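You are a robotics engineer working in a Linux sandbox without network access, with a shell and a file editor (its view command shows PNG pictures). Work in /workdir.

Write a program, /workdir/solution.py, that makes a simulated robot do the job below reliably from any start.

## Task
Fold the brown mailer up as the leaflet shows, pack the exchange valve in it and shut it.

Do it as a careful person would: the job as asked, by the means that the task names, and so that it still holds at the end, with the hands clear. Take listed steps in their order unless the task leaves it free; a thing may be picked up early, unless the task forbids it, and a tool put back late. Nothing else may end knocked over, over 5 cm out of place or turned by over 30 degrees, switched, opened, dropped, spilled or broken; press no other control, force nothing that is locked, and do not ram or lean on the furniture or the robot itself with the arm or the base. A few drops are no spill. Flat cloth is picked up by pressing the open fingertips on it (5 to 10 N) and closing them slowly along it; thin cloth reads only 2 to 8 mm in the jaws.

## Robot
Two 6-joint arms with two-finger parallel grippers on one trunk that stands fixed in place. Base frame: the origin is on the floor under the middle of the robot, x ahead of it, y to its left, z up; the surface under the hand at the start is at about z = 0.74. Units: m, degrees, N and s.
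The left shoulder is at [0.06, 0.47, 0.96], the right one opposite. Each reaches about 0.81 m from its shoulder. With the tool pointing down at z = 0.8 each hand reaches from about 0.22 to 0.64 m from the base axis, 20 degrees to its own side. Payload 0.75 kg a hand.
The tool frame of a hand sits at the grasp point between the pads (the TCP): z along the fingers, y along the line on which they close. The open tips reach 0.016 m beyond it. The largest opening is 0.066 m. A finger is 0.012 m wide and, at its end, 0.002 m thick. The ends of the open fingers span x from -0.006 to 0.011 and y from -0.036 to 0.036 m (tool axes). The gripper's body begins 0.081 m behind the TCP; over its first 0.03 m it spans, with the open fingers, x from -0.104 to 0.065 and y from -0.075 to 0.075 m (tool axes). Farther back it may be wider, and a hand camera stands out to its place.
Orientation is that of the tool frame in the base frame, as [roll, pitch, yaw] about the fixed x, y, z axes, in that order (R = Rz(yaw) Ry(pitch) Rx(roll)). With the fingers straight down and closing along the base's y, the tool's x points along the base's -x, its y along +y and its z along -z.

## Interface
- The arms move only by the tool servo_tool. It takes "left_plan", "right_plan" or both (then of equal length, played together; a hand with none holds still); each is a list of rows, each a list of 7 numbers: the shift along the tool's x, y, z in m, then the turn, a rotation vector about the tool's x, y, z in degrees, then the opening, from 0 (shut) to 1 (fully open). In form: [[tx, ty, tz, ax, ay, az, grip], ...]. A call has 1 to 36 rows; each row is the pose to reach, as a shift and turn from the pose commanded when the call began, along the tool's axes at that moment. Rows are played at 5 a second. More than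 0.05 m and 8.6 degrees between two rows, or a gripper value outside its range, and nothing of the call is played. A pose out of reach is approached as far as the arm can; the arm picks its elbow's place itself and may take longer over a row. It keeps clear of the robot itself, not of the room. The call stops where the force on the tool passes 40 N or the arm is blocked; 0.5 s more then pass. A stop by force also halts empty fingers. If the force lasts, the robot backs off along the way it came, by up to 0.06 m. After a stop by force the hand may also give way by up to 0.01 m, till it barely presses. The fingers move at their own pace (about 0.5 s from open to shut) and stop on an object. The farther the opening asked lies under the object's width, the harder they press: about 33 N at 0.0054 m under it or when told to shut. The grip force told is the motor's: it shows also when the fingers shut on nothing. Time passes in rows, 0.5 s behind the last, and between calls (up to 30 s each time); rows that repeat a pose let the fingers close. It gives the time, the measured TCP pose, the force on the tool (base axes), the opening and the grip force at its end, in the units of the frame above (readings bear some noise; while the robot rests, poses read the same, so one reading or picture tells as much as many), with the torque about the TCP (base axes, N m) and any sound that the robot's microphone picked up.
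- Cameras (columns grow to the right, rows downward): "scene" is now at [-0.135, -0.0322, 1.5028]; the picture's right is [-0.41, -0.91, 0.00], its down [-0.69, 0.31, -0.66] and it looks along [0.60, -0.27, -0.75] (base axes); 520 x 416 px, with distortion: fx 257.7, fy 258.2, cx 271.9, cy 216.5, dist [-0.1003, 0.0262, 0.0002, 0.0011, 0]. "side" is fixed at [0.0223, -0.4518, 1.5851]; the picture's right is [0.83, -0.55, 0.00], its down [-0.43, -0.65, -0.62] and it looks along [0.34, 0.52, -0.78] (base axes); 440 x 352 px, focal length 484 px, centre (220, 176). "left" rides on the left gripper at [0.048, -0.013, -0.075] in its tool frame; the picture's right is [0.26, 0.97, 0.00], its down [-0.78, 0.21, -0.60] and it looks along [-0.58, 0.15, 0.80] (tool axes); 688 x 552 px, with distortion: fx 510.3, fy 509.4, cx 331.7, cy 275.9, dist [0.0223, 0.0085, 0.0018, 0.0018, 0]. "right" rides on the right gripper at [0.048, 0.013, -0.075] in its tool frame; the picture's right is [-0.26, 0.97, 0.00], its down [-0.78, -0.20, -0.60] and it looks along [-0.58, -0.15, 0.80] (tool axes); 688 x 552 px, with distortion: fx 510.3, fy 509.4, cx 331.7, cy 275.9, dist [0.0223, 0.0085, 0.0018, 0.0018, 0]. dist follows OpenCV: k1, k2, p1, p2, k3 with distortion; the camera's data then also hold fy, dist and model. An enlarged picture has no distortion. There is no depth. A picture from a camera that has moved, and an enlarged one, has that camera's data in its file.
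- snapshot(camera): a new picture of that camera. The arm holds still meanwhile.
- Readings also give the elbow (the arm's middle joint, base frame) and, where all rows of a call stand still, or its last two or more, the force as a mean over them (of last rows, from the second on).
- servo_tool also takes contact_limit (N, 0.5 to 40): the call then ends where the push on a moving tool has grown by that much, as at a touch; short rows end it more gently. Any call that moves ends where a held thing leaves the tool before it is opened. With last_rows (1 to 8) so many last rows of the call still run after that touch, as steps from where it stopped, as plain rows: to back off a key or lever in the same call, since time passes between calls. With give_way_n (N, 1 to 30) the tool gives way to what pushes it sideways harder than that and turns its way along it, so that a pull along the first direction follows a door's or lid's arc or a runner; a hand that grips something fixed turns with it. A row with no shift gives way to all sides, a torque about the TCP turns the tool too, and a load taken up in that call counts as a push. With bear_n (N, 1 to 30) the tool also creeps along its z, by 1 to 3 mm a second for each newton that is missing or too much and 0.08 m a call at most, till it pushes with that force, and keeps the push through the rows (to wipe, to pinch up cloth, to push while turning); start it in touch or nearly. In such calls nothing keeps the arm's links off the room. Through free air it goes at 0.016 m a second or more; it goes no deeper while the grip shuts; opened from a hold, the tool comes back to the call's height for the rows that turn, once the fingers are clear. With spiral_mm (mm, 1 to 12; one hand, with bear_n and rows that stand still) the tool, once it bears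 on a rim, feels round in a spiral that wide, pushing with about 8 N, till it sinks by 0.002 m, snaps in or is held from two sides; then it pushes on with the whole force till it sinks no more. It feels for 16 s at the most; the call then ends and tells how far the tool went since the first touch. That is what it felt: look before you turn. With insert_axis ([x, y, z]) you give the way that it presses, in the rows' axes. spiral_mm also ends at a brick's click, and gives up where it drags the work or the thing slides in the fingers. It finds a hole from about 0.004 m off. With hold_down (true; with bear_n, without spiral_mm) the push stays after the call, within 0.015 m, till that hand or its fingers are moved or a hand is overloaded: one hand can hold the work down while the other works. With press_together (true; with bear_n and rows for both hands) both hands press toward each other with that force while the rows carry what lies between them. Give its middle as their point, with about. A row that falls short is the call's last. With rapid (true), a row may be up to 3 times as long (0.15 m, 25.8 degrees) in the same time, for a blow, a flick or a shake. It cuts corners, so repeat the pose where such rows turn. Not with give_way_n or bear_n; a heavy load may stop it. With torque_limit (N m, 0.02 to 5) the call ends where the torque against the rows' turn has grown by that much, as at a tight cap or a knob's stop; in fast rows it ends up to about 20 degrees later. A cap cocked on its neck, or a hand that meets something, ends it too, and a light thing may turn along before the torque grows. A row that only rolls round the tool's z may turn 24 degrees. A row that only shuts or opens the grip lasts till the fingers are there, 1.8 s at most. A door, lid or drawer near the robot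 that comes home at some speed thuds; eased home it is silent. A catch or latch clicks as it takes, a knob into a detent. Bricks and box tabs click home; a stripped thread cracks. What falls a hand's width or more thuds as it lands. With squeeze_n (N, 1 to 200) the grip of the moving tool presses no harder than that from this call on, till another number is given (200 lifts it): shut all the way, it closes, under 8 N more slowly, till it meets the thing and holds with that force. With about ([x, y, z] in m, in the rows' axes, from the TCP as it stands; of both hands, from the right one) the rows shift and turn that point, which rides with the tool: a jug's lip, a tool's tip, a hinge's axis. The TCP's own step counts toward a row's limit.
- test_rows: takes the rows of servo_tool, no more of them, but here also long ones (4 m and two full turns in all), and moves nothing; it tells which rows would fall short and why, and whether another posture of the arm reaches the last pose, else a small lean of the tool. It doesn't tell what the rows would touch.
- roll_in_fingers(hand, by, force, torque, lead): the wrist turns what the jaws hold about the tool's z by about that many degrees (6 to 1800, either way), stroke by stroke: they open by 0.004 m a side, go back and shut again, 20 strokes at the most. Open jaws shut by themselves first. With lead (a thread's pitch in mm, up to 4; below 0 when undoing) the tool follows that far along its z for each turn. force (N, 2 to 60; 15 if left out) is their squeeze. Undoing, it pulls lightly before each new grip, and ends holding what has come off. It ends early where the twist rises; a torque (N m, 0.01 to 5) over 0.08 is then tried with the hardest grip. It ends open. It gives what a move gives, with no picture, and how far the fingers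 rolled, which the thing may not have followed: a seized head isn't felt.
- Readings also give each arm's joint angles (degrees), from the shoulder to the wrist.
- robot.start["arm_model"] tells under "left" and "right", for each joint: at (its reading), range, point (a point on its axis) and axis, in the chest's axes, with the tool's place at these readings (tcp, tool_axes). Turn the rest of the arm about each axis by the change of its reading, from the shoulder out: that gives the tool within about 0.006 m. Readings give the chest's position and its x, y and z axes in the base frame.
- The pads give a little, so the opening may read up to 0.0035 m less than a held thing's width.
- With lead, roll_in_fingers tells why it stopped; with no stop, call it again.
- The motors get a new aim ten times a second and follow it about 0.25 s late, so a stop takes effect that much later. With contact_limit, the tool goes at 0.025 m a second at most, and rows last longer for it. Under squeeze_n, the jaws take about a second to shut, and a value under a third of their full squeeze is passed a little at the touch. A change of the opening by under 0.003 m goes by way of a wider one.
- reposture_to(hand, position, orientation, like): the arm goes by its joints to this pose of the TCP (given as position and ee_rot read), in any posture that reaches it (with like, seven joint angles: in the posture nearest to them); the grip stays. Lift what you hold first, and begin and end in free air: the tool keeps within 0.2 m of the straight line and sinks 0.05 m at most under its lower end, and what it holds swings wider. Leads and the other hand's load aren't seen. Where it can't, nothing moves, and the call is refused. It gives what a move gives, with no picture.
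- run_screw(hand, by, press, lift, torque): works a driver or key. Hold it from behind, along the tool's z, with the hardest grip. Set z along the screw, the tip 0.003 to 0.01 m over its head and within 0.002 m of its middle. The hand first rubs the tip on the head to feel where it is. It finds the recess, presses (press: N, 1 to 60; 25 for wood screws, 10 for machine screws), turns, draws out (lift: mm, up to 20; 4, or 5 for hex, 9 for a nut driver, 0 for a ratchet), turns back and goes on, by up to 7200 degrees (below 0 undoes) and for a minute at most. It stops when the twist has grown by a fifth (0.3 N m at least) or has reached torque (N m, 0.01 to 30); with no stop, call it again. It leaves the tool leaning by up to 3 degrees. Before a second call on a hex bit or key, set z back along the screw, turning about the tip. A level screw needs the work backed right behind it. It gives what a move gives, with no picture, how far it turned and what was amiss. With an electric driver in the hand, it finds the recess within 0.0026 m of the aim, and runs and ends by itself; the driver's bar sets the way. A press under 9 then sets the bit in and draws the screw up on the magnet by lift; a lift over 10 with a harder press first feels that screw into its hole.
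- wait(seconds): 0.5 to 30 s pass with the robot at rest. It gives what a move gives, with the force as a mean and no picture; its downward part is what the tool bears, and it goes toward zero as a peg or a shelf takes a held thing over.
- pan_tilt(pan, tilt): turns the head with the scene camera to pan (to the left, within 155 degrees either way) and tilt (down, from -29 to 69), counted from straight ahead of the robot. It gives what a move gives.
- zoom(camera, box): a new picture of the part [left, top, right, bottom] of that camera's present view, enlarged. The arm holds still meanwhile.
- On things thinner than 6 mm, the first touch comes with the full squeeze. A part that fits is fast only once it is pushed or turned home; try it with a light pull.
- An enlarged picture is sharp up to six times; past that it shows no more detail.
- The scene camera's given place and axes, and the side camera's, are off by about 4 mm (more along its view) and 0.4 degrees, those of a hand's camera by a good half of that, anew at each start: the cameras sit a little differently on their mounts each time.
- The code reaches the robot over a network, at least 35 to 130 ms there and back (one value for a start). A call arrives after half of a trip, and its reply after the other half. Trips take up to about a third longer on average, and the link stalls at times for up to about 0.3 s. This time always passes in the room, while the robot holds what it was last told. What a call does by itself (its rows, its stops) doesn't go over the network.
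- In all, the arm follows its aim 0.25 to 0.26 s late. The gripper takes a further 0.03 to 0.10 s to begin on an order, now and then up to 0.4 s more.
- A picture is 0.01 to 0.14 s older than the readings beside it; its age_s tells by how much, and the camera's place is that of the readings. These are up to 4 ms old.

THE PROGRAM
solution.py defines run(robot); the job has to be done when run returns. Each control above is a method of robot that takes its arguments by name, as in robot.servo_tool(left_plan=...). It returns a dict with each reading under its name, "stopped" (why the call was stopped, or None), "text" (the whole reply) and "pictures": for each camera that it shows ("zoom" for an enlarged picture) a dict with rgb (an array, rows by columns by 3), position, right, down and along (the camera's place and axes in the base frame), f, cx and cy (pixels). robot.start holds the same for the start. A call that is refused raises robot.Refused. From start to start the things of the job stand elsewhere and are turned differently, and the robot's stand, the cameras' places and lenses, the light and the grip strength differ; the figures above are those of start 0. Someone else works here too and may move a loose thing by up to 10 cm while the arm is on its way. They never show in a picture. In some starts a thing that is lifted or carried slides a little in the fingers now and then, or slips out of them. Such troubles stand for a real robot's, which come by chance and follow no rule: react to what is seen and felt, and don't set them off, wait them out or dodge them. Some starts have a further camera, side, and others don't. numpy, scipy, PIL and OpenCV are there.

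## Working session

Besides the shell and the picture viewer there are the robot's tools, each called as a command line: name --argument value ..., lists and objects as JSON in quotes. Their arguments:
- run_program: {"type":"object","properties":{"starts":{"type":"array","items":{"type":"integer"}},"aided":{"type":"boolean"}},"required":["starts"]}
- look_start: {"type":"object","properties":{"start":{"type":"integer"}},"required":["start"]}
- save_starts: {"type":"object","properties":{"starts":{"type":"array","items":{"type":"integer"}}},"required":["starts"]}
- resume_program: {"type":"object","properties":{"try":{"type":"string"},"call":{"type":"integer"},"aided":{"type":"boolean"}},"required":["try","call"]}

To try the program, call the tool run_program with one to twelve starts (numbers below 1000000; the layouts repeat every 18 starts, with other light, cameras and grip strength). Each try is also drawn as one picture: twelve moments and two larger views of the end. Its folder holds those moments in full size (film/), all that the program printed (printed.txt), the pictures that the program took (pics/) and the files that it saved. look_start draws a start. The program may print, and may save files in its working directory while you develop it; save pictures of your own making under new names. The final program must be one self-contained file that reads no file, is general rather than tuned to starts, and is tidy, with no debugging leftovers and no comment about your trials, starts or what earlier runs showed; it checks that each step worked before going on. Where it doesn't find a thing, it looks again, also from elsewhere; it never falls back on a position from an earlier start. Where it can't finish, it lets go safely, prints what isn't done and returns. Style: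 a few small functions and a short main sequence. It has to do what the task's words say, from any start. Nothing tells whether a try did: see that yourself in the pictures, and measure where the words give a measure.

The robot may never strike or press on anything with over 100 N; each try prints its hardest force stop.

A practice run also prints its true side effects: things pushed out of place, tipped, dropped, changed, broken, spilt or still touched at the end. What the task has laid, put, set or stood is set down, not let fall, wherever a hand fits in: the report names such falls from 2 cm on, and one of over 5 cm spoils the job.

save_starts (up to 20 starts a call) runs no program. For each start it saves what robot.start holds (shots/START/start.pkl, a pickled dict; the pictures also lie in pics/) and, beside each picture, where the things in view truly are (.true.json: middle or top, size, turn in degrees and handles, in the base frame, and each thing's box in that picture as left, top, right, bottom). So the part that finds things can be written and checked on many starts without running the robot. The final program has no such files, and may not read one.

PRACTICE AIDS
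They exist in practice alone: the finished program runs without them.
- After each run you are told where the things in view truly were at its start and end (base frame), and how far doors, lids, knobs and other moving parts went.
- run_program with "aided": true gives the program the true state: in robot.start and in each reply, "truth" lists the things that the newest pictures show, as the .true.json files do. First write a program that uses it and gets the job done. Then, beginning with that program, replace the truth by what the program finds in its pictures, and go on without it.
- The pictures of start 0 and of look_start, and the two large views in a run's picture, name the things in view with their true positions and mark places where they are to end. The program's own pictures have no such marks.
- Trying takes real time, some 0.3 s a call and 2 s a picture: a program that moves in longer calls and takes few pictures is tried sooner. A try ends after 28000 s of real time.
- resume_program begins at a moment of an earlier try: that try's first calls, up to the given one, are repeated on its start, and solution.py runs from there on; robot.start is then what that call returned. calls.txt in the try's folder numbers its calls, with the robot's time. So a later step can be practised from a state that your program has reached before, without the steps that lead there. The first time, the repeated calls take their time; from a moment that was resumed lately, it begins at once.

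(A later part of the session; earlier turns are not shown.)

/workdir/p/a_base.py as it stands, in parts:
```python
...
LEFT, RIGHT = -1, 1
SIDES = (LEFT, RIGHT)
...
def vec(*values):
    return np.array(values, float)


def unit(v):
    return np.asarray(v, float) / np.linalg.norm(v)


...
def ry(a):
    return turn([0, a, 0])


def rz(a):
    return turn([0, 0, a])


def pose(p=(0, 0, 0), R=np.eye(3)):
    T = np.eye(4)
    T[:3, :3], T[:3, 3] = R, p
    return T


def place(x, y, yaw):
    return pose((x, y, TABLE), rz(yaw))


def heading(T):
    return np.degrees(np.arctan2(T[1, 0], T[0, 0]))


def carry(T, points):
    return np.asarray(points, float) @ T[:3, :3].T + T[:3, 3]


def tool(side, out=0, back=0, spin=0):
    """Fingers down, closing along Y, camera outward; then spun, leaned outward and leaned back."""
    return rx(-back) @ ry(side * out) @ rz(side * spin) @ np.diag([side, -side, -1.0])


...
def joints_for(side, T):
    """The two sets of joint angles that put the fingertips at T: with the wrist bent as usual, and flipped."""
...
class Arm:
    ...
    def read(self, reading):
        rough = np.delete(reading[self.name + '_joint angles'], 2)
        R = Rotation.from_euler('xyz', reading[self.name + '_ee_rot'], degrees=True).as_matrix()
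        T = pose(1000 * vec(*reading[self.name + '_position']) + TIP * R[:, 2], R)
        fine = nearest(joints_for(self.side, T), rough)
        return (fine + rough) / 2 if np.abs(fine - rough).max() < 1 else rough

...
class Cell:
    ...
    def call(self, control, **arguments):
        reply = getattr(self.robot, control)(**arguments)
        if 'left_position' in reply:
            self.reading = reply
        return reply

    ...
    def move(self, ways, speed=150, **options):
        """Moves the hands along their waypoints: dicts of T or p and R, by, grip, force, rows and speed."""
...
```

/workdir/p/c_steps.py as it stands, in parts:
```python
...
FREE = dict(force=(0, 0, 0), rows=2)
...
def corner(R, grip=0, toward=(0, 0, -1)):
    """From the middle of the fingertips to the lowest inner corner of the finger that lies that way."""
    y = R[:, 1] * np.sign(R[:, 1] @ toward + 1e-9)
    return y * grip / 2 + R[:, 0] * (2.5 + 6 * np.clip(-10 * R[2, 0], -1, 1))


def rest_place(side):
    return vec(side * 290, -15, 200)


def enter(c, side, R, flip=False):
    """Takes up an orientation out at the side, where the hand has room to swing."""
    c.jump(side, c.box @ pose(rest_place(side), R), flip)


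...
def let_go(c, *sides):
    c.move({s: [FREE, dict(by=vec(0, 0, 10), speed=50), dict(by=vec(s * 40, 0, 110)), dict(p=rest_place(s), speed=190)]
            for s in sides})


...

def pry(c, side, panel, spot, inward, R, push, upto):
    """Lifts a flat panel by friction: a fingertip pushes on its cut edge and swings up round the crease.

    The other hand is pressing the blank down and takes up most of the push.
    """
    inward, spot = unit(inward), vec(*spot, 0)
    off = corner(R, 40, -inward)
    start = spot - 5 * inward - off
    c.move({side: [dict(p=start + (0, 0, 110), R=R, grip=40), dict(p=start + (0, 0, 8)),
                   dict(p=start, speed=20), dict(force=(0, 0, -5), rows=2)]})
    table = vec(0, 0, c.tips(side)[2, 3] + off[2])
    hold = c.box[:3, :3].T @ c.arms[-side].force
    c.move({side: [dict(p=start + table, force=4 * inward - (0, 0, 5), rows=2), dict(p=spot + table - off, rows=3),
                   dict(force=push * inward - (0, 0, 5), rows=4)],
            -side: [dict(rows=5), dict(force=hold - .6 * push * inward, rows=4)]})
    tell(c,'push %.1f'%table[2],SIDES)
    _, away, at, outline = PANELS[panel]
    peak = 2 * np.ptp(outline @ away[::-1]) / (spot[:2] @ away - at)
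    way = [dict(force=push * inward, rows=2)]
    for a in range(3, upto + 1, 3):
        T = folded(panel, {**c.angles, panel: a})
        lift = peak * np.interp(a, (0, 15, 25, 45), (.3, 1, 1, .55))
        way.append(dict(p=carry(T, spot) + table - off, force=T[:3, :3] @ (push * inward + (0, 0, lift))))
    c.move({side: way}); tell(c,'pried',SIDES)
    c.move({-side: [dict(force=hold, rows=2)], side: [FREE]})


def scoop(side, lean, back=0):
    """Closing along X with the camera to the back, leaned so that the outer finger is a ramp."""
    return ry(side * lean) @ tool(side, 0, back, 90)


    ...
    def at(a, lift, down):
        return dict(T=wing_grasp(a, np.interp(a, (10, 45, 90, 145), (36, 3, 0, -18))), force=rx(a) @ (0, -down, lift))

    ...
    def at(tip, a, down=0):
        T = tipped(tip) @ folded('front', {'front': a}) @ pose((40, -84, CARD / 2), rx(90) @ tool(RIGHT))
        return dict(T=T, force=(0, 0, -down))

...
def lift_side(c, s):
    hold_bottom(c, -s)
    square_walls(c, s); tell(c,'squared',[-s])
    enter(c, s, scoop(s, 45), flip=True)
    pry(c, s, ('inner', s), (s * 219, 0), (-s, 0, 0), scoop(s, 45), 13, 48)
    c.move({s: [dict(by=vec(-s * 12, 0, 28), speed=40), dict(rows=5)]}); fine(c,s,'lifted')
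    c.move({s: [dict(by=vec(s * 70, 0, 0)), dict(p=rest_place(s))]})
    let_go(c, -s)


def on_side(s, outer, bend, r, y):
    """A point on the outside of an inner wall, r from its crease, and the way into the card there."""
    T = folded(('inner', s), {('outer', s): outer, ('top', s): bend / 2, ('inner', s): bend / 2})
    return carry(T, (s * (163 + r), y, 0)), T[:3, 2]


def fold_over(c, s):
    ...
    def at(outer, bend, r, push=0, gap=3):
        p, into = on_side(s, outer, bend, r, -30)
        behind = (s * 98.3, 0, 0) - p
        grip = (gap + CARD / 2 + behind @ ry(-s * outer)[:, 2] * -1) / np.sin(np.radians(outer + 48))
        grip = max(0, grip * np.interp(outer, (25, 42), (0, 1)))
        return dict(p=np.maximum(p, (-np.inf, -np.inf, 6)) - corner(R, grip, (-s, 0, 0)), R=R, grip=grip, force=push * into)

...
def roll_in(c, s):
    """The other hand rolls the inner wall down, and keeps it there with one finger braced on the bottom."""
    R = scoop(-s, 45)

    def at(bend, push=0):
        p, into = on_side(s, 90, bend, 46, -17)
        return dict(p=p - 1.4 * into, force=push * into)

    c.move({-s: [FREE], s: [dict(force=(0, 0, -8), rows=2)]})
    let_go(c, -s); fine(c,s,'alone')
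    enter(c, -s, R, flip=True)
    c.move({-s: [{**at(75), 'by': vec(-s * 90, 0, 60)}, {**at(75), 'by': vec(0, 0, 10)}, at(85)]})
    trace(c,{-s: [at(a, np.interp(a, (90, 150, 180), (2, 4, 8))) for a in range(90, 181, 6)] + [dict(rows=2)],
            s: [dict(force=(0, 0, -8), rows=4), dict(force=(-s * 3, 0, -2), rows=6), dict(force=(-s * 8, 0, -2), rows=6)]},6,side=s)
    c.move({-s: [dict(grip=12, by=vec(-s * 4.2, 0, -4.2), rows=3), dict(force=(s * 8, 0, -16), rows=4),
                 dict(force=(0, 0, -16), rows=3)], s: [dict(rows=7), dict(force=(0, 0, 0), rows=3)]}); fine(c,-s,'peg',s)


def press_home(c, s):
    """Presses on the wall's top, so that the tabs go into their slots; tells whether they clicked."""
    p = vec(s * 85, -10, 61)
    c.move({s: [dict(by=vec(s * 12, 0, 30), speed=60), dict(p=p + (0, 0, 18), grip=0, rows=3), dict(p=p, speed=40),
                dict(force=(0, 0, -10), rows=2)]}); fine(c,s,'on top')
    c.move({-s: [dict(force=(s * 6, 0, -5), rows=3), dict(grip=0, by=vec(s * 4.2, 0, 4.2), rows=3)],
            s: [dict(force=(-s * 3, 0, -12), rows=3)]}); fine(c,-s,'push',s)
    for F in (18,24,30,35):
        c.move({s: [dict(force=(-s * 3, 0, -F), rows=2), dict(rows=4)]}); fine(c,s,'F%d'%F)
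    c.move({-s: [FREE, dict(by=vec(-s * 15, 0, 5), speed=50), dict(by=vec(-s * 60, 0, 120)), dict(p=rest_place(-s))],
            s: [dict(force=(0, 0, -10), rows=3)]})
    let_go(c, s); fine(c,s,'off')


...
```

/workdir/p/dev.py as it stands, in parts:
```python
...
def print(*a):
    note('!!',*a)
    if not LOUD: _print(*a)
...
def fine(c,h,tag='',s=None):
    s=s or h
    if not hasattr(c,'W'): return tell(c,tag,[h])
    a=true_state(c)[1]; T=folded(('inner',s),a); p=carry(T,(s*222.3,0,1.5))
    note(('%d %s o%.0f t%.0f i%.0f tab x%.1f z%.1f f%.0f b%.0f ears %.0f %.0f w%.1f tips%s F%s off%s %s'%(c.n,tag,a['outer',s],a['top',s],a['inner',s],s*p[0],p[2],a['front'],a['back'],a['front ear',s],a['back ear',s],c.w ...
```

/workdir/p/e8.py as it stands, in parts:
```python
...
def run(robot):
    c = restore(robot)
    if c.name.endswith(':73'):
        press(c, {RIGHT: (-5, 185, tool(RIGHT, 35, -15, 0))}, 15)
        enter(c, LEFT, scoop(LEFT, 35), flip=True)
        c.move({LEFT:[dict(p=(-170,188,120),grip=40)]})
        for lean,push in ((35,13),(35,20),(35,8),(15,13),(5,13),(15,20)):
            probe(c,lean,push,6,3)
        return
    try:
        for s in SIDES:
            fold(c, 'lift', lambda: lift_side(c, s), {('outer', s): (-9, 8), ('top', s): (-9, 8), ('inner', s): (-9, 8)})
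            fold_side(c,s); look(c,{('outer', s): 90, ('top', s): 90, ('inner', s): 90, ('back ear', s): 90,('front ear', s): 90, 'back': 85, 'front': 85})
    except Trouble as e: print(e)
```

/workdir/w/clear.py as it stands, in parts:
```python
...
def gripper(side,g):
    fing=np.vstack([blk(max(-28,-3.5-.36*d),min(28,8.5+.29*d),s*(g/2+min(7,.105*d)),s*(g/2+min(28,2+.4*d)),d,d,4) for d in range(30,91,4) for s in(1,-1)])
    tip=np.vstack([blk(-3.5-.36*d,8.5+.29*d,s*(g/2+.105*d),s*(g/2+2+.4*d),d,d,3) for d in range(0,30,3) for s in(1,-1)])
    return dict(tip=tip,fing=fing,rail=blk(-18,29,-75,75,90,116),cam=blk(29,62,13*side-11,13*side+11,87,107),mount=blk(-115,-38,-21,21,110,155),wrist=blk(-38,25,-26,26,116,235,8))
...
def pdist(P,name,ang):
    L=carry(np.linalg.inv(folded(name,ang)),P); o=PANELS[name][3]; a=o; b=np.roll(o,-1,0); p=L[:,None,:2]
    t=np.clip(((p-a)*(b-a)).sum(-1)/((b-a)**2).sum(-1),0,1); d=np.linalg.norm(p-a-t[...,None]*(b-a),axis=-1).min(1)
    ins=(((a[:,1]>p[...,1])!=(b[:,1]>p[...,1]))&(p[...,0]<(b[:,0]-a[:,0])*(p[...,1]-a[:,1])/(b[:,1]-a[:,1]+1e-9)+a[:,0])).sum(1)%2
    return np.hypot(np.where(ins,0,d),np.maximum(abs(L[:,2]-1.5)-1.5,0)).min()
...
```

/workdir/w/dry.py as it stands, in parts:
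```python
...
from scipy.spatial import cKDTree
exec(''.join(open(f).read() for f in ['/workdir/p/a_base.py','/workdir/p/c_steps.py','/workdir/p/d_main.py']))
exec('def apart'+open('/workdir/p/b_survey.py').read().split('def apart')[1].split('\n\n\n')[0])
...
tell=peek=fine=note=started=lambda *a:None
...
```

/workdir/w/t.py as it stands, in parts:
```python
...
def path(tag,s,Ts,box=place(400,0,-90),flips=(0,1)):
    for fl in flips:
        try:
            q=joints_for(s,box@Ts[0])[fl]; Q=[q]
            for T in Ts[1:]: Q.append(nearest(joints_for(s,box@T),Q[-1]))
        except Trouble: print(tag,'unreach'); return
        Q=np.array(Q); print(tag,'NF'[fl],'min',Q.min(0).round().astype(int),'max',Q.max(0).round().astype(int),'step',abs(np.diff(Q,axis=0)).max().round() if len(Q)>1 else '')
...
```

```bash
cd /workdir; ls -d runs/06[4-9]*; cat runs/064*/log.txt; cat runs/065*/log.txt | sed -E 's/ \|[lr] err.*//'
```

```text
runs/064_start12
runs/065_start14
resume 063_start12:73
74 resumed off[-0.4,-0.4,0.1] 
lean 35 push 13 push:w0.1(z0.1) tip[1.3,-0.4,0.7] free:w0.1(z0.1) tip[1.4,-0.5,0.6] 2:w2.6(z2.2) tip[1.9,0.4,3.9] 4:w3.8(z3.2) tip[2.4,0.5,6.2] 6:w5.3(z4.5) tip[2.6,0.5,7.3] dwell:w7.1(z6.1) tip[2.7,0.5,8.7]
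lean 35 push 20 push:w0.3(z0.3) tip[1.9,-1.4,1.0] free:w0.5(z0.4) tip[2.2,-1.0,1.4] 2:w2.0(z1.7) tip[2.2,-1.2,2.7] 4:w2.3(z2.0) tip[2.3,-1.4,2.9] 6:w4.5(z3.8) tip[3.1,-0.3,6.5] dwell:w7.1(z6.1) tip[3.2,-0.3,8.5]
lean 35 push 8 push:w0.4(z0.3) tip[1.8,-1.2,0.1] free:w0.5(z0.4) tip[2.0,-1.5,-0.0] 2:w3.0(z2.6) tip[2.3,0.7,4.0] 4:w1.2(z1.0) tip[20.0,-9.9,10.6]
lean 15 push 13 push:w1.1(z0.9) tip[2.5,-0.8,0.3] free:w1.1(z0.9) tip[2.7,-0.5,0.6] 2:w2.4(z2.1) tip[3.0,-0.8,1.7] 4:w4.4(z3.8) tip[3.0,-0.9,3.2] 6:w6.9(z5.9) tip[3.0,-0.9,5.3] dwell:w8.3(z7.1) tip[3.2,-0.5,6.5]
lean 5 push 13 push:w0.7(z0.6) tip[2.5,-2.0,0.5] free:w0.7(z0.6) tip[2.6,-2.0,0.5] 2:w2.9(z2.5) tip[3.0,-1.8,2.6] 4:w3.9(z3.3) tip[2.8,-1.9,3.2] 6:w5.7(z4.9) tip[3.0,-1.8,4.8] dwell:w7.9(z6.7) tip[3.4,-1.5,6.7]
lean 15 push 20 push:w0.6(z0.5) tip[3.2,-1.0,0.8] free:w1.0(z0.9) tip[3.5,-1.0,1.0] 2:w2.8(z2.4) tip[4.0,-0.3,2.2] 4:w4.4(z3.8) tip[4.3,-0.2,3.6] 6:w6.3(z5.4) tip[4.3,-0.4,5.2] dwell:w8.2(z7.0) tip[4.6,-0.0,6.6]
resume 063_start14:150
151 resumed off[0.3,0.5,-0.2] front~71 back~78 Lfe=88 Lbe=79 Lw=2 Rfe=88 Rbe=80
156 squared off[0.3,0.5,-0.2] front=83 back=85
159 push 2.0 off[-0.7,0.4,-0.2] Lo=4 Lt=3 Li=3
160 pried off[-0.7,0.4,-0.2] Lo=18 Lt=9 Li=8
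162 lifted o33 t7 i6 tab x193.8 z79.5 f83 b85 ears 88 79 w39.7 tips[-176,-4,86] F[-1,-1,-3] off[-1.7,0.4,-0.2] 
165 LOOK [427,-1,-94] q0.90 {front~-9 Lbe-4 Lt-4 Rfe-5} off[1.1,0.9,-0.4] Lo=10 Lt=0 Li=0
done: lift
169 outer up o90 t6 i6 tab x85.1 z124.1 f83 b81 ears 90 90 w11.9 tips[-99,-32,91] F[-3,-2,2] off[0.1,0.8,-0.4] 
170 arc o92 t75 i19 tab x31.1 z55.5 f82 b81 ears 100 101 w33.1 tips[-89,-33,50] F[-1,-3,9] off[0.1,0.8,-0.4] 
172 alone o92 t76 i19 tab x31.0 z53.6 f82 b81 ears 103 102 w33.0 tips[-89,-33,49] F[-3,-3,11] off[1.1,0.9,-0.4] 
175 r6 o90 t72 i46 tab x39.9 z33.1 f82 b82 ears 96 93 w0.0 tips[-51,-18,41] F[4,-2,4] off[1.0,1.9,-0.4] 
176 r12 o90 t76 i81 tab x68.7 z6.9 f82 b82 ears 91 91 w0.0 tips[-71,-17,21] F[6,-3,4] off[1.9,2.9,0.1] 
177 r18 o89 t71 i103 tab x85.8 z2.9 f83 b83 ears 90 90 w0.0 tips[-88,-14,17] F[11,-3,3] off[-3.5,9.6,2.6] 
178 peg o90 t69 i109 tab x90.3 z2.7 f83 b83 ears 90 90 w9.6 tips[-83,-16,8] F[-5,2,12] off[-0.5,9.8,4.1] 
179 on top o90 t69 i109 tab x90.3 z2.7 f83 b83 ears 91 91 w0.3 tips[-84,-9,62] F[-4,-4,15] off[-0.5,9.8,4.1] 
180 push o90 t69 i110 tab x90.3 z2.7 f83 b83 ears 91 91 w0.0 tips[-87,-20,8] F[14,-6,8] off[-0.5,9.8,4.1] 
181 F18 o90 t69 i110 tab x90.4 z2.7 f83 b83 ears 91 91 w0.3 tips[-84,-9,62] F[-6,-3,23] off[-0.5,9.8,4.1] 
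182 F24 o90 t69 i110 tab x90.5 z2.7 f83 b83 ears 91 91 w0.3 tips[-84,-9,62] F[-7,-4,27] off[-0.5,9.8,4.1] 
183 F30 o90 t69 i110 tab x90.5 z2.7 f83 b83 ears 91 91 w0.3 tips[-84,-9,62] F[-6,-4,32] off[-0.5,9.8,4.1] 
184 F35 o90 t69 i110 tab x90.6 z2.7 f83 b83 ears 91 91 w0.3 tips[-84,-9,61] F[-6,-3,40] off[-0.5,9.8,4.1] 
186 off o52 t45 i65 tab x76.8 z72.3 f83 b83 ears 86 82 w0.3 tips[-289,-14,201] F[0,3,-1] off[0.4,10.8,3.9] 
187 LOOK [437,-1,-90] q0.81 {Lfe+10 Lbe+14 Lo+48 Lt+41 Li+26 Rfe-7} off[0.5,1.7,-0.6] back~83 Lfe=86 Lbe=82 Lo=52 Lt=45 Li=65
VISION FAIL, truth used
192 squared off[1.0,-0.0,0.2] Lfe=88 Lo=50 Rw=2
195 push 0.8 off[1.0,-0.0,0.2] 
196 pried off[1.0,-0.0,0.2] Rt=15 Ri=26
198 lifted o0 t-2 i7 tab x222.0 z7.6 f83 b84 ears 88 80 w39.4 tips[175,-3,85] F[1,-1,-2] off[1.0,-0.0,0.2] 
201 LOOK [438,-3,-90] q0.97 {Ri-6} off[0.9,0.0,-0.1] Rt=-2 Ri=7
done: lift
205 outer up o0 t-1 i7 tab x221.9 z8.0 f83 b84 ears 88 80 w14.6 tips[95,-35,88] F[2,-2,0] off[-0.1,1.0,0.3] UNSEEN
206 arc o0 t-1 i8 tab x221.9 z8.3 f92 b84 ears 87 80 w28.9 tips[81,-34,66] F[9,-12,27] off[-0.1,1.0,0.3] 
208 alone o0 t-1 i8 tab x221.9 z8.3 f92 b84 ears 88 80 w28.9 tips[80,-34,66] F[8,-9,26] off[-0.1,2.0,0.4] 
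211 r6 o0 t-1 i8 tab x221.9 z8.5 f92 b84 ears 88 80 w0.3 tips[51,-20,40] F[-2,-2,2] off[-2.1,3.1,0.6] 
212 r12 o0 t-1 i8 tab x221.9 z8.5 f92 b84 ears 88 80 w0.3 tips[74,-24,21] F[-4,-3,1] off[-2.0,4.1,0.3] 
213 r18 o0 t-1 i8 tab x221.9 z8.6 f92 b83 ears 87 80 w0.3 tips[93,-22,19] F[-14,-5,7] off[-1.0,5.0,0.4] 
214 peg o0 t-1 i8 tab x221.9 z8.4 f92 b82 ears 79 80 w9.5 tips[88,-22,8] F[1,-2,13] off[-2.1,2.1,2.4] 
215 on top o0 t-1 i8 tab x221.9 z8.6 f83 b82 ears 71 80 w0.1 tips[89,-13,48] F[0,0,2] off[-2.1,2.1,2.0] 
216 push o0 t-1 i8 tab x221.9 z8.6 f84 b82 ears 72 80 w0.0 tips[94,-28,7] F[-4,-3,1] off[-2.1,1.1,1.4] 
217 F18 o0 t-1 i8 tab x221.9 z8.6 f92 b82 ears 72 80 w0.1 tips[88,-15,43] F[1,2,5] off[-1.1,-4.0,0.4] 
218 F24 o0 t-1 i8 tab x221.9 z8.8 f92 b82 ears 72 80 w0.1 tips[88,-15,42] F[0,1,10] off[-1.1,-5.0,0.4] 
219 F30 o0 t-0 i8 tab x221.8 z9.9 f92 b82 ears 72 80 w0.1 tips[89,-15,41] F[-1,3,17] off[-1.1,-5.0,0.4] 
220 F35 o1 t-0 i8 tab x221.7 z10.4 f92 b82 ears 72 80 w0.1 tips[89,-15,41] F[1,-1,22] off[-1.1,-5.0,0.4] 
222 off o0 t-0 i8 tab x221.8 z9.5 f90 b82 ears 71 80 w0.1 tips[289,-16,200] F[0,4,0] off[-1.1,-5.0,0.1] 
223 LOOK [433,-1,-89] q0.90 {front~-5 Rbe+22 Ro+84 Rt+102 Ri+87} off[0.5,-0.5,-0.2] front~90 Lbe=80 Lo=47 Rfe=71
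VISION FAIL, truth used
```

```bash
cd /workdir; python - <<'E'
s=open('p/c_steps.py').read()
def rep(a,b):
    global s
    assert s.count(a)==1,(a,s.count(a)); s=s.replace(a,b)
rep("""    enter(c, s, scoop(s, 45), flip=True)
    pry(c, s, ('inner', s), (s * 219, 0), (-s, 0, 0), scoop(s, 45), 13, 48)
    c.move({s: [dict(by=vec(-s * 12, 0, 28), speed=40), dict(rows=5)]}); fine(c,s,'lifted')
    c.move({s: [dict(by=vec(s * 70, 0, 0)), dict(p=rest_place(s))]})
    let_go(c, -s)
""","""    pry(c, s, ('inner', s), (s * 219, -5), 54)
""")
rep("""    enter(c, LEFT, scoop(LEFT, 35), flip=True)
    pry(c, LEFT, ('wing', LEFT), (-136, 188), (1, 0, 0), scoop(LEFT, 35), 13, 39)
    c.call('wait', seconds=2)
    c.move({LEFT: [FREE, dict(by=vec(-25, 0, 0)), dict(by=vec(-30, 0, 100)), dict(p=rest_place(LEFT))]})
    let_go(c, RIGHT)
""","""    pry(c, LEFT, ('wing', LEFT), (-136, 188), 39)
""")
rep("def pry(c, side, panel, spot, inward, R, push, upto):","def pry(c, side, panel, spot, upto, push=13):")
rep("""    inward, spot = unit(inward), vec(*spot, 0)
    off = corner(R, 40, -inward)
    start = spot - 5 * inward - off
""","""    inward, spot, R = vec(-side, 0, 0), vec(*spot, 0), scoop(side, 15, 4)
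    off = corner(R, 40, -inward)
    start = spot - 5 * inward - off
    enter(c, side, R, flip=True)
""")
rep("""    c.move({side: way}); tell(c,'pried',SIDES)
    c.move({-side: [dict(force=hold, rows=2)], side: [FREE]})
""","""    c.move({side: way + [dict(rows=8)]}); tell(c,'pried',SIDES)
    c.move({-side: [dict(force=hold, rows=2)],
            side: [FREE, dict(by=vec(side * 30, 0, 25), speed=80), dict(by=vec(side * 30, 0, 80)), dict(p=rest_place(side))]})
    let_go(c, -side)
""")
rep("on_side(s, outer, bend, r, -30)","on_side(s, outer, bend, r, -18)")
rep("(-np.inf, -np.inf, 6)","(-np.inf, -np.inf, 2)")
rep("""    def at(bend, push=0):
        p, into = on_side(s, 90, bend, 46, -17)
        return dict(p=p - 1.4 * into, force=push * into)
""","""    def at(bend, push=0):
        p, into = on_side(s, 90, bend, 46, -18)
        return dict(p=p - 1.4 * into + (0, 0, 2), force=push * into + (0, 0, np.interp(bend, (140, 165), (0, 3))))
""")
rep("""    c.move({-s: [dict(grip=12, by=vec(-s * 4.2, 0, -4.2), rows=3), dict(force=(s * 8, 0, -16), rows=4),
                 dict(force=(0, 0, -16), rows=3)], s: [dict(rows=7), dict(force=(0, 0, 0), rows=3)]}); fine(c,-s,'peg',s)
""","""    c.move({-s: [dict(grip=16, by=vec(-s * 5.6, 0, -5.6), rows=3), dict(force=(s * 8, 0, -14), rows=4)]}); fine(c,-s,'peg',s)
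    c.move({-s: [dict(grip=20, rows=3), dict(force=(0, 0, -14), rows=3)], s: [dict(rows=3), dict(force=(0, 0, 0), rows=3)]}); fine(c,-s,'wedged',s)
""")
a=s.index("    c.move({-s: [dict(force=(s * 6, 0, -5), rows=3), dict(grip=0"); b=s.index("    c.move({-s: [FREE, dict(by=vec(-s * 15")
s=s[:a]+"""    for F in (20,30):
        c.move({s: [dict(force=(-s * 3, 0, -F), rows=2), dict(rows=4)]}); fine(c,s,'F%d'%F)
    c.move({-s: [dict(force=(s * 6, 0, -5), rows=3), dict(grip=0, by=vec(s * 5.6, 0, 5.6), rows=3), dict(rows=4)]}); fine(c,-s,'push',s)
"""+s[b:]
open('p/c_steps.py','w').write(s)
E
python w/dry.py 4 side wing | grep -v lid; ./mk p/e8.py 063_start14 150
```

```text
set the valve aside 1 N q1<52 q3 0..27 q4 59..82 q5 -151..-70 step 5 leaflet -3@[340,216,12]
lift a wing 1 N q1<53 q3 31..46 q4 26..44 q5 -105..-76 step 10 
lift a wing -1 F q1<51 q3 -164..-162 q4 -70..-56 q5 19..27 step 9 
lift the left side 1 N q1<44 q3 26..34 q4 26..54 q5 84..113 step 5 
lift the left side -1 N q1<41 q3 36..67 q4 25..62 q5 -104..-80 step 7 Lwing 2@[-118,80,125] Lfront ear 3@[-80,-61,42] front 8@[-80,-80,42]
lift the left side -1 F q1<34 q3 -163..-156 q4 -69..-40 q5 11..19 step 4 
lift the right side 1 N q1<41 q3 36..67 q4 25..62 q5 -104..-80 step 7 Rwing 0@[118,63,125] front 7@[80,-66,42] Rfront ear 7@[80,-61,42]
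lift the right side 1 F q1<34 q3 -163..-156 q4 -69..-40 q5 11..19 step 4 
```

resume_program --try "063_start14" --call 150 --aided true

```text
start 14: the program ran to its end; ended at 597 s after 67 calls; force stops 0; side effects: none; picture: runs/066_start14/film.png
truly, at the start (base frame, m): brown mailer middle [0.3, -0.049, 0.741], turned -99.0 degrees; exchange valve middle [0.498, -0.265, 0.763], turned -148.0 degrees; brown mailer inside top [0.304, -0.05, 0.743], turned -99.0 degrees; brown mailer left outer wall middle [0.321, 0.077, 0.741], turned to -0.0 degrees (shut 90.0, open 0.0); brown mailer left back ear middle [0.406, 0.056, 0.741], turned to 0.0 degrees (shut 90.0, open 0.0); brown mailer left wall top middle [0.326, 0.108, 0.741], turned to 0.0 degrees (shut 90.0, open 0.0); brown mailer back wall middle [0.387, -0.064, 0.741], turned to -0.0 degrees (shut 90.0, open 0.0); brown mailer left inner wall middle [0.332, 0.14, 0.741], turned to 0.0 degrees (shut 90.0, open 0.0); brown mailer left front ear middle [0.235, 0.084, 0.741], turned to -0.0 degrees (shut 90.0, open 0.0); brown mailer left lid wing middle [0.491, 0.029, 0.741], turned to 0.0 degrees (shut 90.0, open 0.0); brown mailer front wall middle [0.214, -0.035, 0.741], turned to 0.0 degrees (shut 90.0, open 0.0); brown mailer lid middle [0.472, -0.078, 0.741], turned to -0.0 degrees (shut 90.0, open 0.0); brown mailer right back ear middle [0.366, -0.183, 0.741], turned to 0.0 degrees (shut 90.0, open 0.0); brown mailer right outer wall middle [0.28, -0.175, 0.741], turned to -0.0 degrees (shut 90.0, open 0.0); brown mailer tuck flap middle [0.554, -0.091, 0.741], turned to -0.0 degrees (shut 90.0, open 0.0); brown mailer right lid wing middle [0.456, -0.185, 0.741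], turned to 0.0 degrees (shut 90.0, open 0.0)
truly, at the end (base frame, m): brown mailer middle [0.44, -0.009, 0.741], turned -94.0 degrees; exchange valve middle [0.577, -0.291, 0.763], turned -90.0 degrees; brown mailer inside top [0.444, -0.009, 0.743], turned -94.0 degrees; brown mailer right lid wing middle [0.502, -0.121, 0.858], turned to 1.4 degrees (shut 90.0, open 0.0); brown mailer right wall top middle [0.432, -0.142, 0.79], turned to 57.8 degrees (shut 90.0, open 0.0); brown mailer right inner wall middle [0.433, -0.118, 0.809], turned to 35.9 degrees (shut 90.0, open 0.0); brown mailer left wall top middle [0.45, 0.132, 0.784], turned to 49.6 degrees (shut 90.0, open 0.0); brown mailer left inner wall middle [0.449, 0.111, 0.808], turned to 43.1 degrees (shut 90.0, open 0.0); brown mailer left lid wing middle [0.516, 0.095, 0.858], turned to 2.2 degrees (shut 90.0, open 0.0); brown mailer right outer wall middle [0.433, -0.125, 0.764], turned to 50.8 degrees (shut 90.0, open 0.0); brown mailer right front ear middle [0.397, -0.102, 0.772], turned to 87.2 degrees (shut 90.0, open 0.0); brown mailer right back ear middle [0.47, -0.109, 0.772], turned to 82.3 degrees (shut 90.0, open 0.0); brown mailer left outer wall middle [0.449, 0.111, 0.761], turned to 42.7 degrees (shut 90.0, open 0.0); brown mailer left front ear middle [0.41, 0.089, 0.772], turned to 88.1 degrees (shut 90.0, open 0.0); brown mailer left back ear middle [0.483, 0.088, 0.772], turned to 80.1 degrees (shut 90.0, open 0.0); brown mailer tuck flap middle [0.517, -0.014, 0.939], turned to 0.1 degrees (shut 90.0, open 0.0)
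truly, parts that move: brown mailer left outer wall turns from 90 (shut) to 0 (open) degrees: -0 at the start, -0 to 89.4 on the way, 42.7 at the end; brown mailer left back ear turns from 90 (shut) to 0 (open) degrees: 0 at the start, 0 to 105.5 on the way, 80.1 at the end; brown mailer left wall top turns from 90 (shut) to 0 (open) degrees: 0 at the start, 0 to 93 on the way, 49.6 at the end; brown mailer back wall turns from 90 (shut) to 0 (open) degrees: -0 at the start, -0 to 89.1 on the way, 85.9 at the end; brown mailer left inner wall turns from 90 (shut) to 0 (open) degrees: 0 at the start, 0 to 81.6 on the way, 43.1 at the end; brown mailer left front ear turns from 90 (shut) to 0 (open) degrees: -0 at the start, -0 to 89.5 on the way, 88.1 at the end; brown mailer left lid wing turns from 90 (shut) to 0 (open) degrees: 0 at the start, 0 to 2.5 on the way, 2.2 at the end; brown mailer front wall turns from 90 (shut) to 0 (open) degrees: 0 at the start, 0 to 86.1 on the way, 85.9 at the end
```

```bash
cd /workdir; cat runs/066*/log.txt | sed -E 's/ \|r err.*//'
```

```text
resume 063_start14:150
151 resumed off[0.3,0.5,-0.2] front~71 back~78 Lfe=88 Lbe=79 Lw=2 Rfe=88 Rbe=80
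156 squared off[0.3,0.5,-0.2] front=83 back=85
159 push 1.8 off[0.3,0.5,-0.2]  |l err[0,-2,1] F[-12,-6,9] w41.0
160 pried off[0.2,1.5,-0.4] Lt=16 Li=43 |l err[5,-3,-4] F[-4,1,0] w40.3
163 LOOK [428,-1,-94] q0.90 {front~-9 Lbe-4 Lt+5 Li-8 Rfe-5} off[0.2,1.5,-0.3] Lt=3 Li=19
done: lift
167 outer up o74 t21 i59 tab x60.2 z89.7 f83 b81 ears 88 86 w20.5 tips[-92,-19,83] F[-2,-4,7] off[0.2,1.5,-0.5] 
168 arc o83 t33 i82 tab x46.0 z47.1 f83 b83 ears 88 103 w27.7 tips[-77,-20,74] F[-2,-9,29] off[0.2,1.5,-0.3] 
170 alone o83 t47 i67 tab x44.2 z46.7 f83 b84 ears 88 106 w27.8 tips[-75,-20,74] F[-2,-6,27] off[0.2,1.5,-0.0] 
173 r6 o84 t49 i69 tab x45.2 z42.0 f83 b86 ears 88 103 w0.0 tips[-49,-17,45] F[10,-4,7] off[0.2,1.5,-0.5] 
174 r12 o88 t84 i68 tab x64.4 z8.9 f85 b87 ears 89 89 w0.0 tips[-72,-21,24] F[4,-2,2] off[-0.8,1.4,-0.3] 
175 r18 o89 t93 i70 tab x73.7 z3.2 f85 b86 ears 90 89 w0.0 tips[-89,-19,22] F[17,-6,5] off[-11.1,5.7,0.4] 
176 peg o89 t92 i70 tab x73.8 z3.3 f85 b86 ears 89 89 w15.6 tips[-85,-21,10] F[1,3,5] off[-15.3,7.5,0.7] 
177 wedged o89 t92 i70 tab x73.8 z3.3 f85 b86 ears 89 89 w17.9 tips[-84,-20,11] F[-6,1,10] off[-15.3,7.5,0.7] 
178 on top o89 t92 i71 tab x73.9 z3.3 f85 b86 ears 89 89 w0.0 tips[-86,-10,55] F[-2,0,7] off[-14.3,7.5,0.9] 
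179 F20 o89 t92 i70 tab x73.9 z3.3 f85 b86 ears 89 89 w0.0 tips[-86,-10,55] F[-4,-3,19] off[-14.3,7.5,0.9] 
180 F30 o89 t92 i70 tab x73.8 z3.3 f85 b86 ears 89 89 w0.0 tips[-86,-10,55] F[-1,0,27] off[-14.3,7.5,0.9] 
181 push o89 t93 i69 tab x73.6 z3.2 f85 b86 ears 89 89 w0.0 tips[-90,-25,13] F[12,-5,7] off[-14.3,7.5,0.9] 
183 off o51 t55 i48 tab x80.0 z79.5 f85 b86 ears 87 82 w0.0 tips[-290,-14,197] F[1,3,-1] off[-14.3,7.5,0.9] 
184 LOOK [435,13,-93] q0.88 {Lfe-14 Lbe+16 Lo+50 Lt+37 Li+43 Rfe-5} off[0.2,0.6,-0.5] front~85 Lfe=87 Lbe=82 Lo=51 Lt=55 Li=48
VISION FAIL, truth used
189 squared off[0.9,1.1,0.0] front=83 Lo=48 Rw=2 |l err[-1,1,0] F[-5,-5,27] w0.0
192 push 0.2 off[0.9,1.1,0.0]  |l err[-1,1,0] F[-15,-4,27] w0.0
193 pried off[0.9,1.1,-0.2] Ro=3 Rt=18 Ri=37 |l err[-1,2,0] F[-11,-3,26] w0.0
196 LOOK [437,11,-93] q0.96 {Rt+5 Ri-6} off[0.5,0.2,-0.3] Ro=0 Rt=5 Ri=16
done: lift
200 outer up o76 t23 i48 tab x62.8 z97.5 f83 b81 ears 88 86 w21.1 tips[93,-20,83] F[3,-3,8] off[1.5,1.2,-0.3] 
201 arc o82 t66 i42 tab x42.1 z51.2 f83 b84 ears 88 108 w28.0 tips[76,-20,73] F[2,-5,24] off[1.5,1.2,-0.4] 
203 alone o84 t69 i40 tab x41.2 z48.6 f83 b86 ears 88 110 w28.4 tips[75,-20,73] F[-1,-4,21] off[1.5,1.2,-0.2] 
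206 r6 o84 t66 i51 tab x43.2 z41.0 f83 b89 ears 88 107 w0.0 tips[48,-17,45] F[-13,-10,11] off[2.5,1.3,-0.1] 
207 r12 o89 t94 i57 tab x63.6 z7.8 f85 b86 ears 90 89 w0.0 tips[71,-19,23] F[-5,-2,2] off[3.5,1.3,-0.1] 
208 r18 o89 t95 i67 tab x72.9 z3.3 f85 b86 ears 90 89 w0.0 tips[88,-17,22] F[-14,-6,4] off[12.3,4.8,-1.2] 
209 peg o89 t96 i64 tab x71.5 z3.6 f86 b85 ears 89 89 w13.9 tips[87,-20,10] F[-5,1,15] off[20.3,5.2,-1.2] 
210 wedged o89 t96 i65 tab x72.4 z3.4 f86 b86 ears 89 89 w17.0 tips[87,-20,11] F[6,4,15] off[20.3,5.2,-0.9] 
211 on top o89 t96 i65 tab x72.2 z3.5 f86 b86 ears 89 89 w0.0 tips[86,-10,52] F[0,0,4] off[20.3,5.2,-0.9] 
212 F20 o89 t97 i63 tab x72.0 z3.3 f86 b86 ears 89 89 w0.0 tips[86,-11,51] F[-1,2,13] off[20.3,5.2,-0.9] 
213 F30 o89 t98 i63 tab x71.9 z3.3 f86 b86 ears 89 89 w0.0 tips[86,-10,51] F[0,3,25] off[20.3,5.2,-0.9] 
214 push o89 t98 i62 tab x71.6 z3.3 f86 b86 ears 89 89 w0.0 tips[89,-24,7] F[-6,-3,2] off[20.3,5.2,-0.9] 
216 off o51 t58 i36 tab x84.6 z87.2 f86 b86 ears 87 82 w0.0 tips[289,-18,200] F[0,3,-1] off[20.4,4.2,-1.1] 
217 LOOK [440,-9,-94] q0.84 {Li+4 Rfe-5 Rbe+19 Ro+46 Rt+37 Ri+57} off[1.7,-0.9,-0.3] front~86 Lbe=80 Lo=43 Lt=50 Li=43 Rbe=82 Ro=51 Rt=58 Ri=36
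VISION FAIL, truth used
```

```bash
cd /workdir; cat > w/t7.py <<'E'
import sys,itertools; sys.path.insert(0,'/workdir/w')
from clear import *
def scoop(side, lean, back=0): return ry(side * lean) @ tool(side, 0, back, 90)
s=LEFT; ang={'front':84,'back':84,('outer',RIGHT):90,('top',RIGHT):90,('inner',RIGHT):90}
G=lambda side,T,g:{k:carry(T,v) for k,v in gripper(side,g).items()}
for box in (place(420,0,-90),place(420,0,-84),place(390,0,-90),place(420,-40,-90),place(420,40,-90)):
  print('box',box[:2,3],heading(box),[(b,np.round(joints_for(s,box@pose((s*95,-28,24),scoop(s,0,b)))[1]).astype(int).tolist()) for b in (8,16)])
box=place(420,0,-90); res=[]
for YA,bA in ((-28,12),(-24,10),(-34,16)):
  A=G(s,pose((s*95,YA,24),scoop(s,0,bA)),8); tA={k:cKDTree(v[::2]) for k,v in A.items()}
  print(YA,bA,'A-lid',[round(min(pdist(v,n,ang) for v in A.values())) for n in ('lid',('wing',s),'front')])
  for az,lean,YB in itertools.product((25,35,45,60,75),(35,42,50,55),(-50,)):
    R=rz(s*az)@scoop(-s,lean); T=pose((s*93,YB,64),R)
    try: q=joints_for(-s,box@T)
    except Trouble: continue
    B=G(-s,T,0); d=min((tA[a].query(P[::2])[0].min(),a,b) for a in tA for b,P in B.items())
    big=min((tA[a].query(P[::2])[0].min(),a,b) for a in tA for b,P in B.items() if not(a in('tip','fing') and b in('tip','fing')))
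    res.append((min(big[0],d[0]+8),YA,bA,az,lean,YB,'%d %s-%s'%d,'%d %s-%s'%big,np.round(q[1]).astype(int).tolist(),round(pdist(np.vstack([B['tip'],B['fing']]),'front',ang))))
for r in sorted(res,reverse=True)[:16]: print(*r[1:])
E
python w/t7.py
```

```text
box [420.   0.] -90.0 [(8, [46, 46, 73, -174, -67, 43]), (16, [44, 51, 64, -169, -76, 40])]
box [420.   0.] -84.0 [(8, [47, 45, 75, -173, -65, 50]), (16, [44, 49, 68, -167, -73, 45])]
box [390.   0.] -90.0 [(8, [48, 43, 80, -173, -63, 45]), (16, [46, 47, 73, -168, -72, 41])]
box [420. -40.] -90.0 [(8, [49, 53, 60, -174, -72, 47]), (16, [47, 58, 51, -168, -83, 44])]
box [420.  40.] -90.0 [(8, [43, 42, 82, -174, -62, 40]), (16, [41, 46, 75, -169, -72, 36])]
-28 12 A-lid [18, 15, 27]
-24 10 A-lid [17, 14, 30]
-34 16 A-lid [17, 14, 22]
-34 16 25 55 -50 0 fing-tip 4 mount-rail [60, 44, 90, -26, -10, -67] 6
-28 12 25 55 -50 1 fing-tip 2 mount-rail [60, 44, 90, -26, -10, -67] 6
-24 10 25 55 -50 2 fing-fing 2 mount-rail [60, 44, 90, -26, -10, -67] 6
-28 12 35 55 -50 2 mount-rail 2 mount-rail [63, 44, 90, 40, -11, -124] 6
-34 16 35 50 -50 1 mount-rail 1 mount-rail [63, 43, 87, 90, -6, -175] 6
-24 10 45 55 -50 1 mount-rail 1 mount-rail [67, 45, 88, 74, -19, -150] 5
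-34 16 35 55 -50 1 mount-rail 1 mount-rail [63, 44, 90, 40, -11, -124] 6
-34 16 25 50 -50 0 fing-fing 1 mount-rail [60, 43, 87, -86, -4, -7] 7
-24 10 35 55 -50 1 mount-rail 1 mount-rail [63, 44, 90, 40, -11, -124] 6
-24 10 45 50 -50 1 mount-rail 1 mount-rail [67, 45, 84, 100, -17, -176] 6
-28 12 45 50 -50 1 mount-rail 1 mount-rail [67, 45, 84, 100, -17, -176] 6
-24 10 25 50 -50 0 fing-fing 1 mount-rail [60, 43, 87, -86, -4, -7] 7
-24 10 45 35 -50 1 mount-rail 1 mount-rail [65, 47, 71, 157, -31, 126] 8
-28 12 25 42 -50 0 fing-fing 1 mount-rail [60, 44, 80, -166, -14, 73] 8
-28 12 45 55 -50 1 mount-rail 1 mount-rail [67, 45, 88, 74, -19, -150] 5
-28 12 60 55 -50 1 mount-rail 1 mount-rail [72, 49, 80, 97, -33, -162] 5
```

```bash
cd /workdir
for k in 3 11 1; do echo == $k; sed -n '5,$p' runs/063_start$k/log.txt | cut -c1-150 | head -14; done; ls runs/063_start3/pics | tail -12 | tr '\n' ' '
```

```text
== 3
calibrated 1 q0.99 off[0.6, -0.4, 0.1, -2.2, 0.8, -0.7] shift[3.8, 2.3, -2.2]
valve again q0.32 moved 2.7
56 grip off[-0.1,0.0,-0.0]  |r err[0,0,2] F[1,0,5] w35.5
   [57 servo_tool exchange valve moved [0.299, -0.204, 0.763]>[0.573, -0.292, 0.763] yaw -91.0 tilt 0]
57 set off[-0.1,0.0,-0.0]  |r err[4,0,1] F[3,-2,8] w35.5
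valve again q0.47 moved 2.0
   [65 servo_tool exchange valve moved [0.573, -0.292, 0.763]>[0.547, -0.292, 0.763] yaw -94.0 tilt 0]
65 grip off[-0.1,0.0,-0.0]  |r err[0,1,0] F[0,1,6] w35.1
   [66 servo_tool exchange valve moved [0.547, -0.292, 0.763]>[0.571, -0.293, 0.763] yaw -91.0 tilt 0]
66 set off[-0.1,0.0,-0.0]  |r err[3,-2,0] F[2,-2,5] w35.2
valve again q0.47 moved 1.0
   [74 servo_tool exchange valve moved [0.571, -0.293, 0.763]>[0.545, -0.292, 0.763] yaw -95.0 tilt 0]
74 grip off[-0.1,0.0,-0.3]  |r err[0,2,0] F[0,1,3] w34.8
   [75 servo_tool exchange valve moved [0.545, -0.292, 0.763]>[0.573, -0.294, 0.763] yaw -91.0 tilt 0]
== 11
calibrated 1 q0.97 off[0.2, -0.2, -0.1, 0.0, -2.3, 3.7] shift[-8.1, -0.5, -1.0]
valve again q0.31 moved 5.0
56 grip off[0.0,-0.0,-0.0]  |r err[-1,-1,-1] F[-1,1,4] w34.2
   [57 servo_tool exchange valve moved [0.441, -0.131, 0.763]>[0.575, -0.297, 0.763] yaw -91.0 tilt 0]
57 set off[0.0,-0.0,-0.0]  |r err[2,-1,-2] F[-1,0,5] w34.2
valve again q0.46 moved 2.6
   [65 servo_tool exchange valve moved [0.575, -0.297, 0.763]>[0.548, -0.297, 0.763] yaw -94.0 tilt 0]
65 grip off[0.0,-0.0,-0.0]  |r err[1,2,1] F[0,1,4] w35.8
   [66 servo_tool exchange valve moved [0.548, -0.297, 0.763]>[0.574, -0.296, 0.763] yaw -93.0 tilt 1]
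66 set off[0.0,-0.0,-0.0]  |r err[2,-3,1] F[1,-7,6] w35.8
valve again q0.47 moved 1.5
   [74 servo_tool exchange valve moved [0.573, -0.296, 0.763]>[0.544, -0.295, 0.763] yaw -97.0 tilt 0]
74 grip off[0.0,-0.0,-0.0]  |r err[2,1,0] F[0,0,4] w35.2
   [75 servo_tool exchange valve moved [0.544, -0.295, 0.763]>[0.574, -0.295, 0.763] yaw -91.0 tilt 0]
== 1
calibrated 1 q0.97 off[0.0, 0.2, 0.1, -0.3, -0.3, 2.0] shift[-1.6, -1.5, 0.8]
valve again q0.53 moved 5.8
56 grip off[-0.1,0.1,-0.3]  |r err[1,-1,-1] F[-1,-1,3] w34.7
   [57 servo_tool exchange valve moved [0.385, -0.109, 0.763]>[0.567, -0.241, 0.763] yaw -70.0 tilt 0]
   [57 stop: stopped in row 14 (right hand): the held thing left the tool; the commanded pose is now the measured one]
!! set the valve aside: a hand has lost its hold
!! Not finished: a hand has lost its hold
073_zoom.json 073_zoom.png 077_zoom.json 077_zoom.png 083_zoom.json 083_zoom.png 084_zoom.json 084_zoom.png 088_zoom.json 088_zoom.png 095_zoom.json 095_zoom.png 
```

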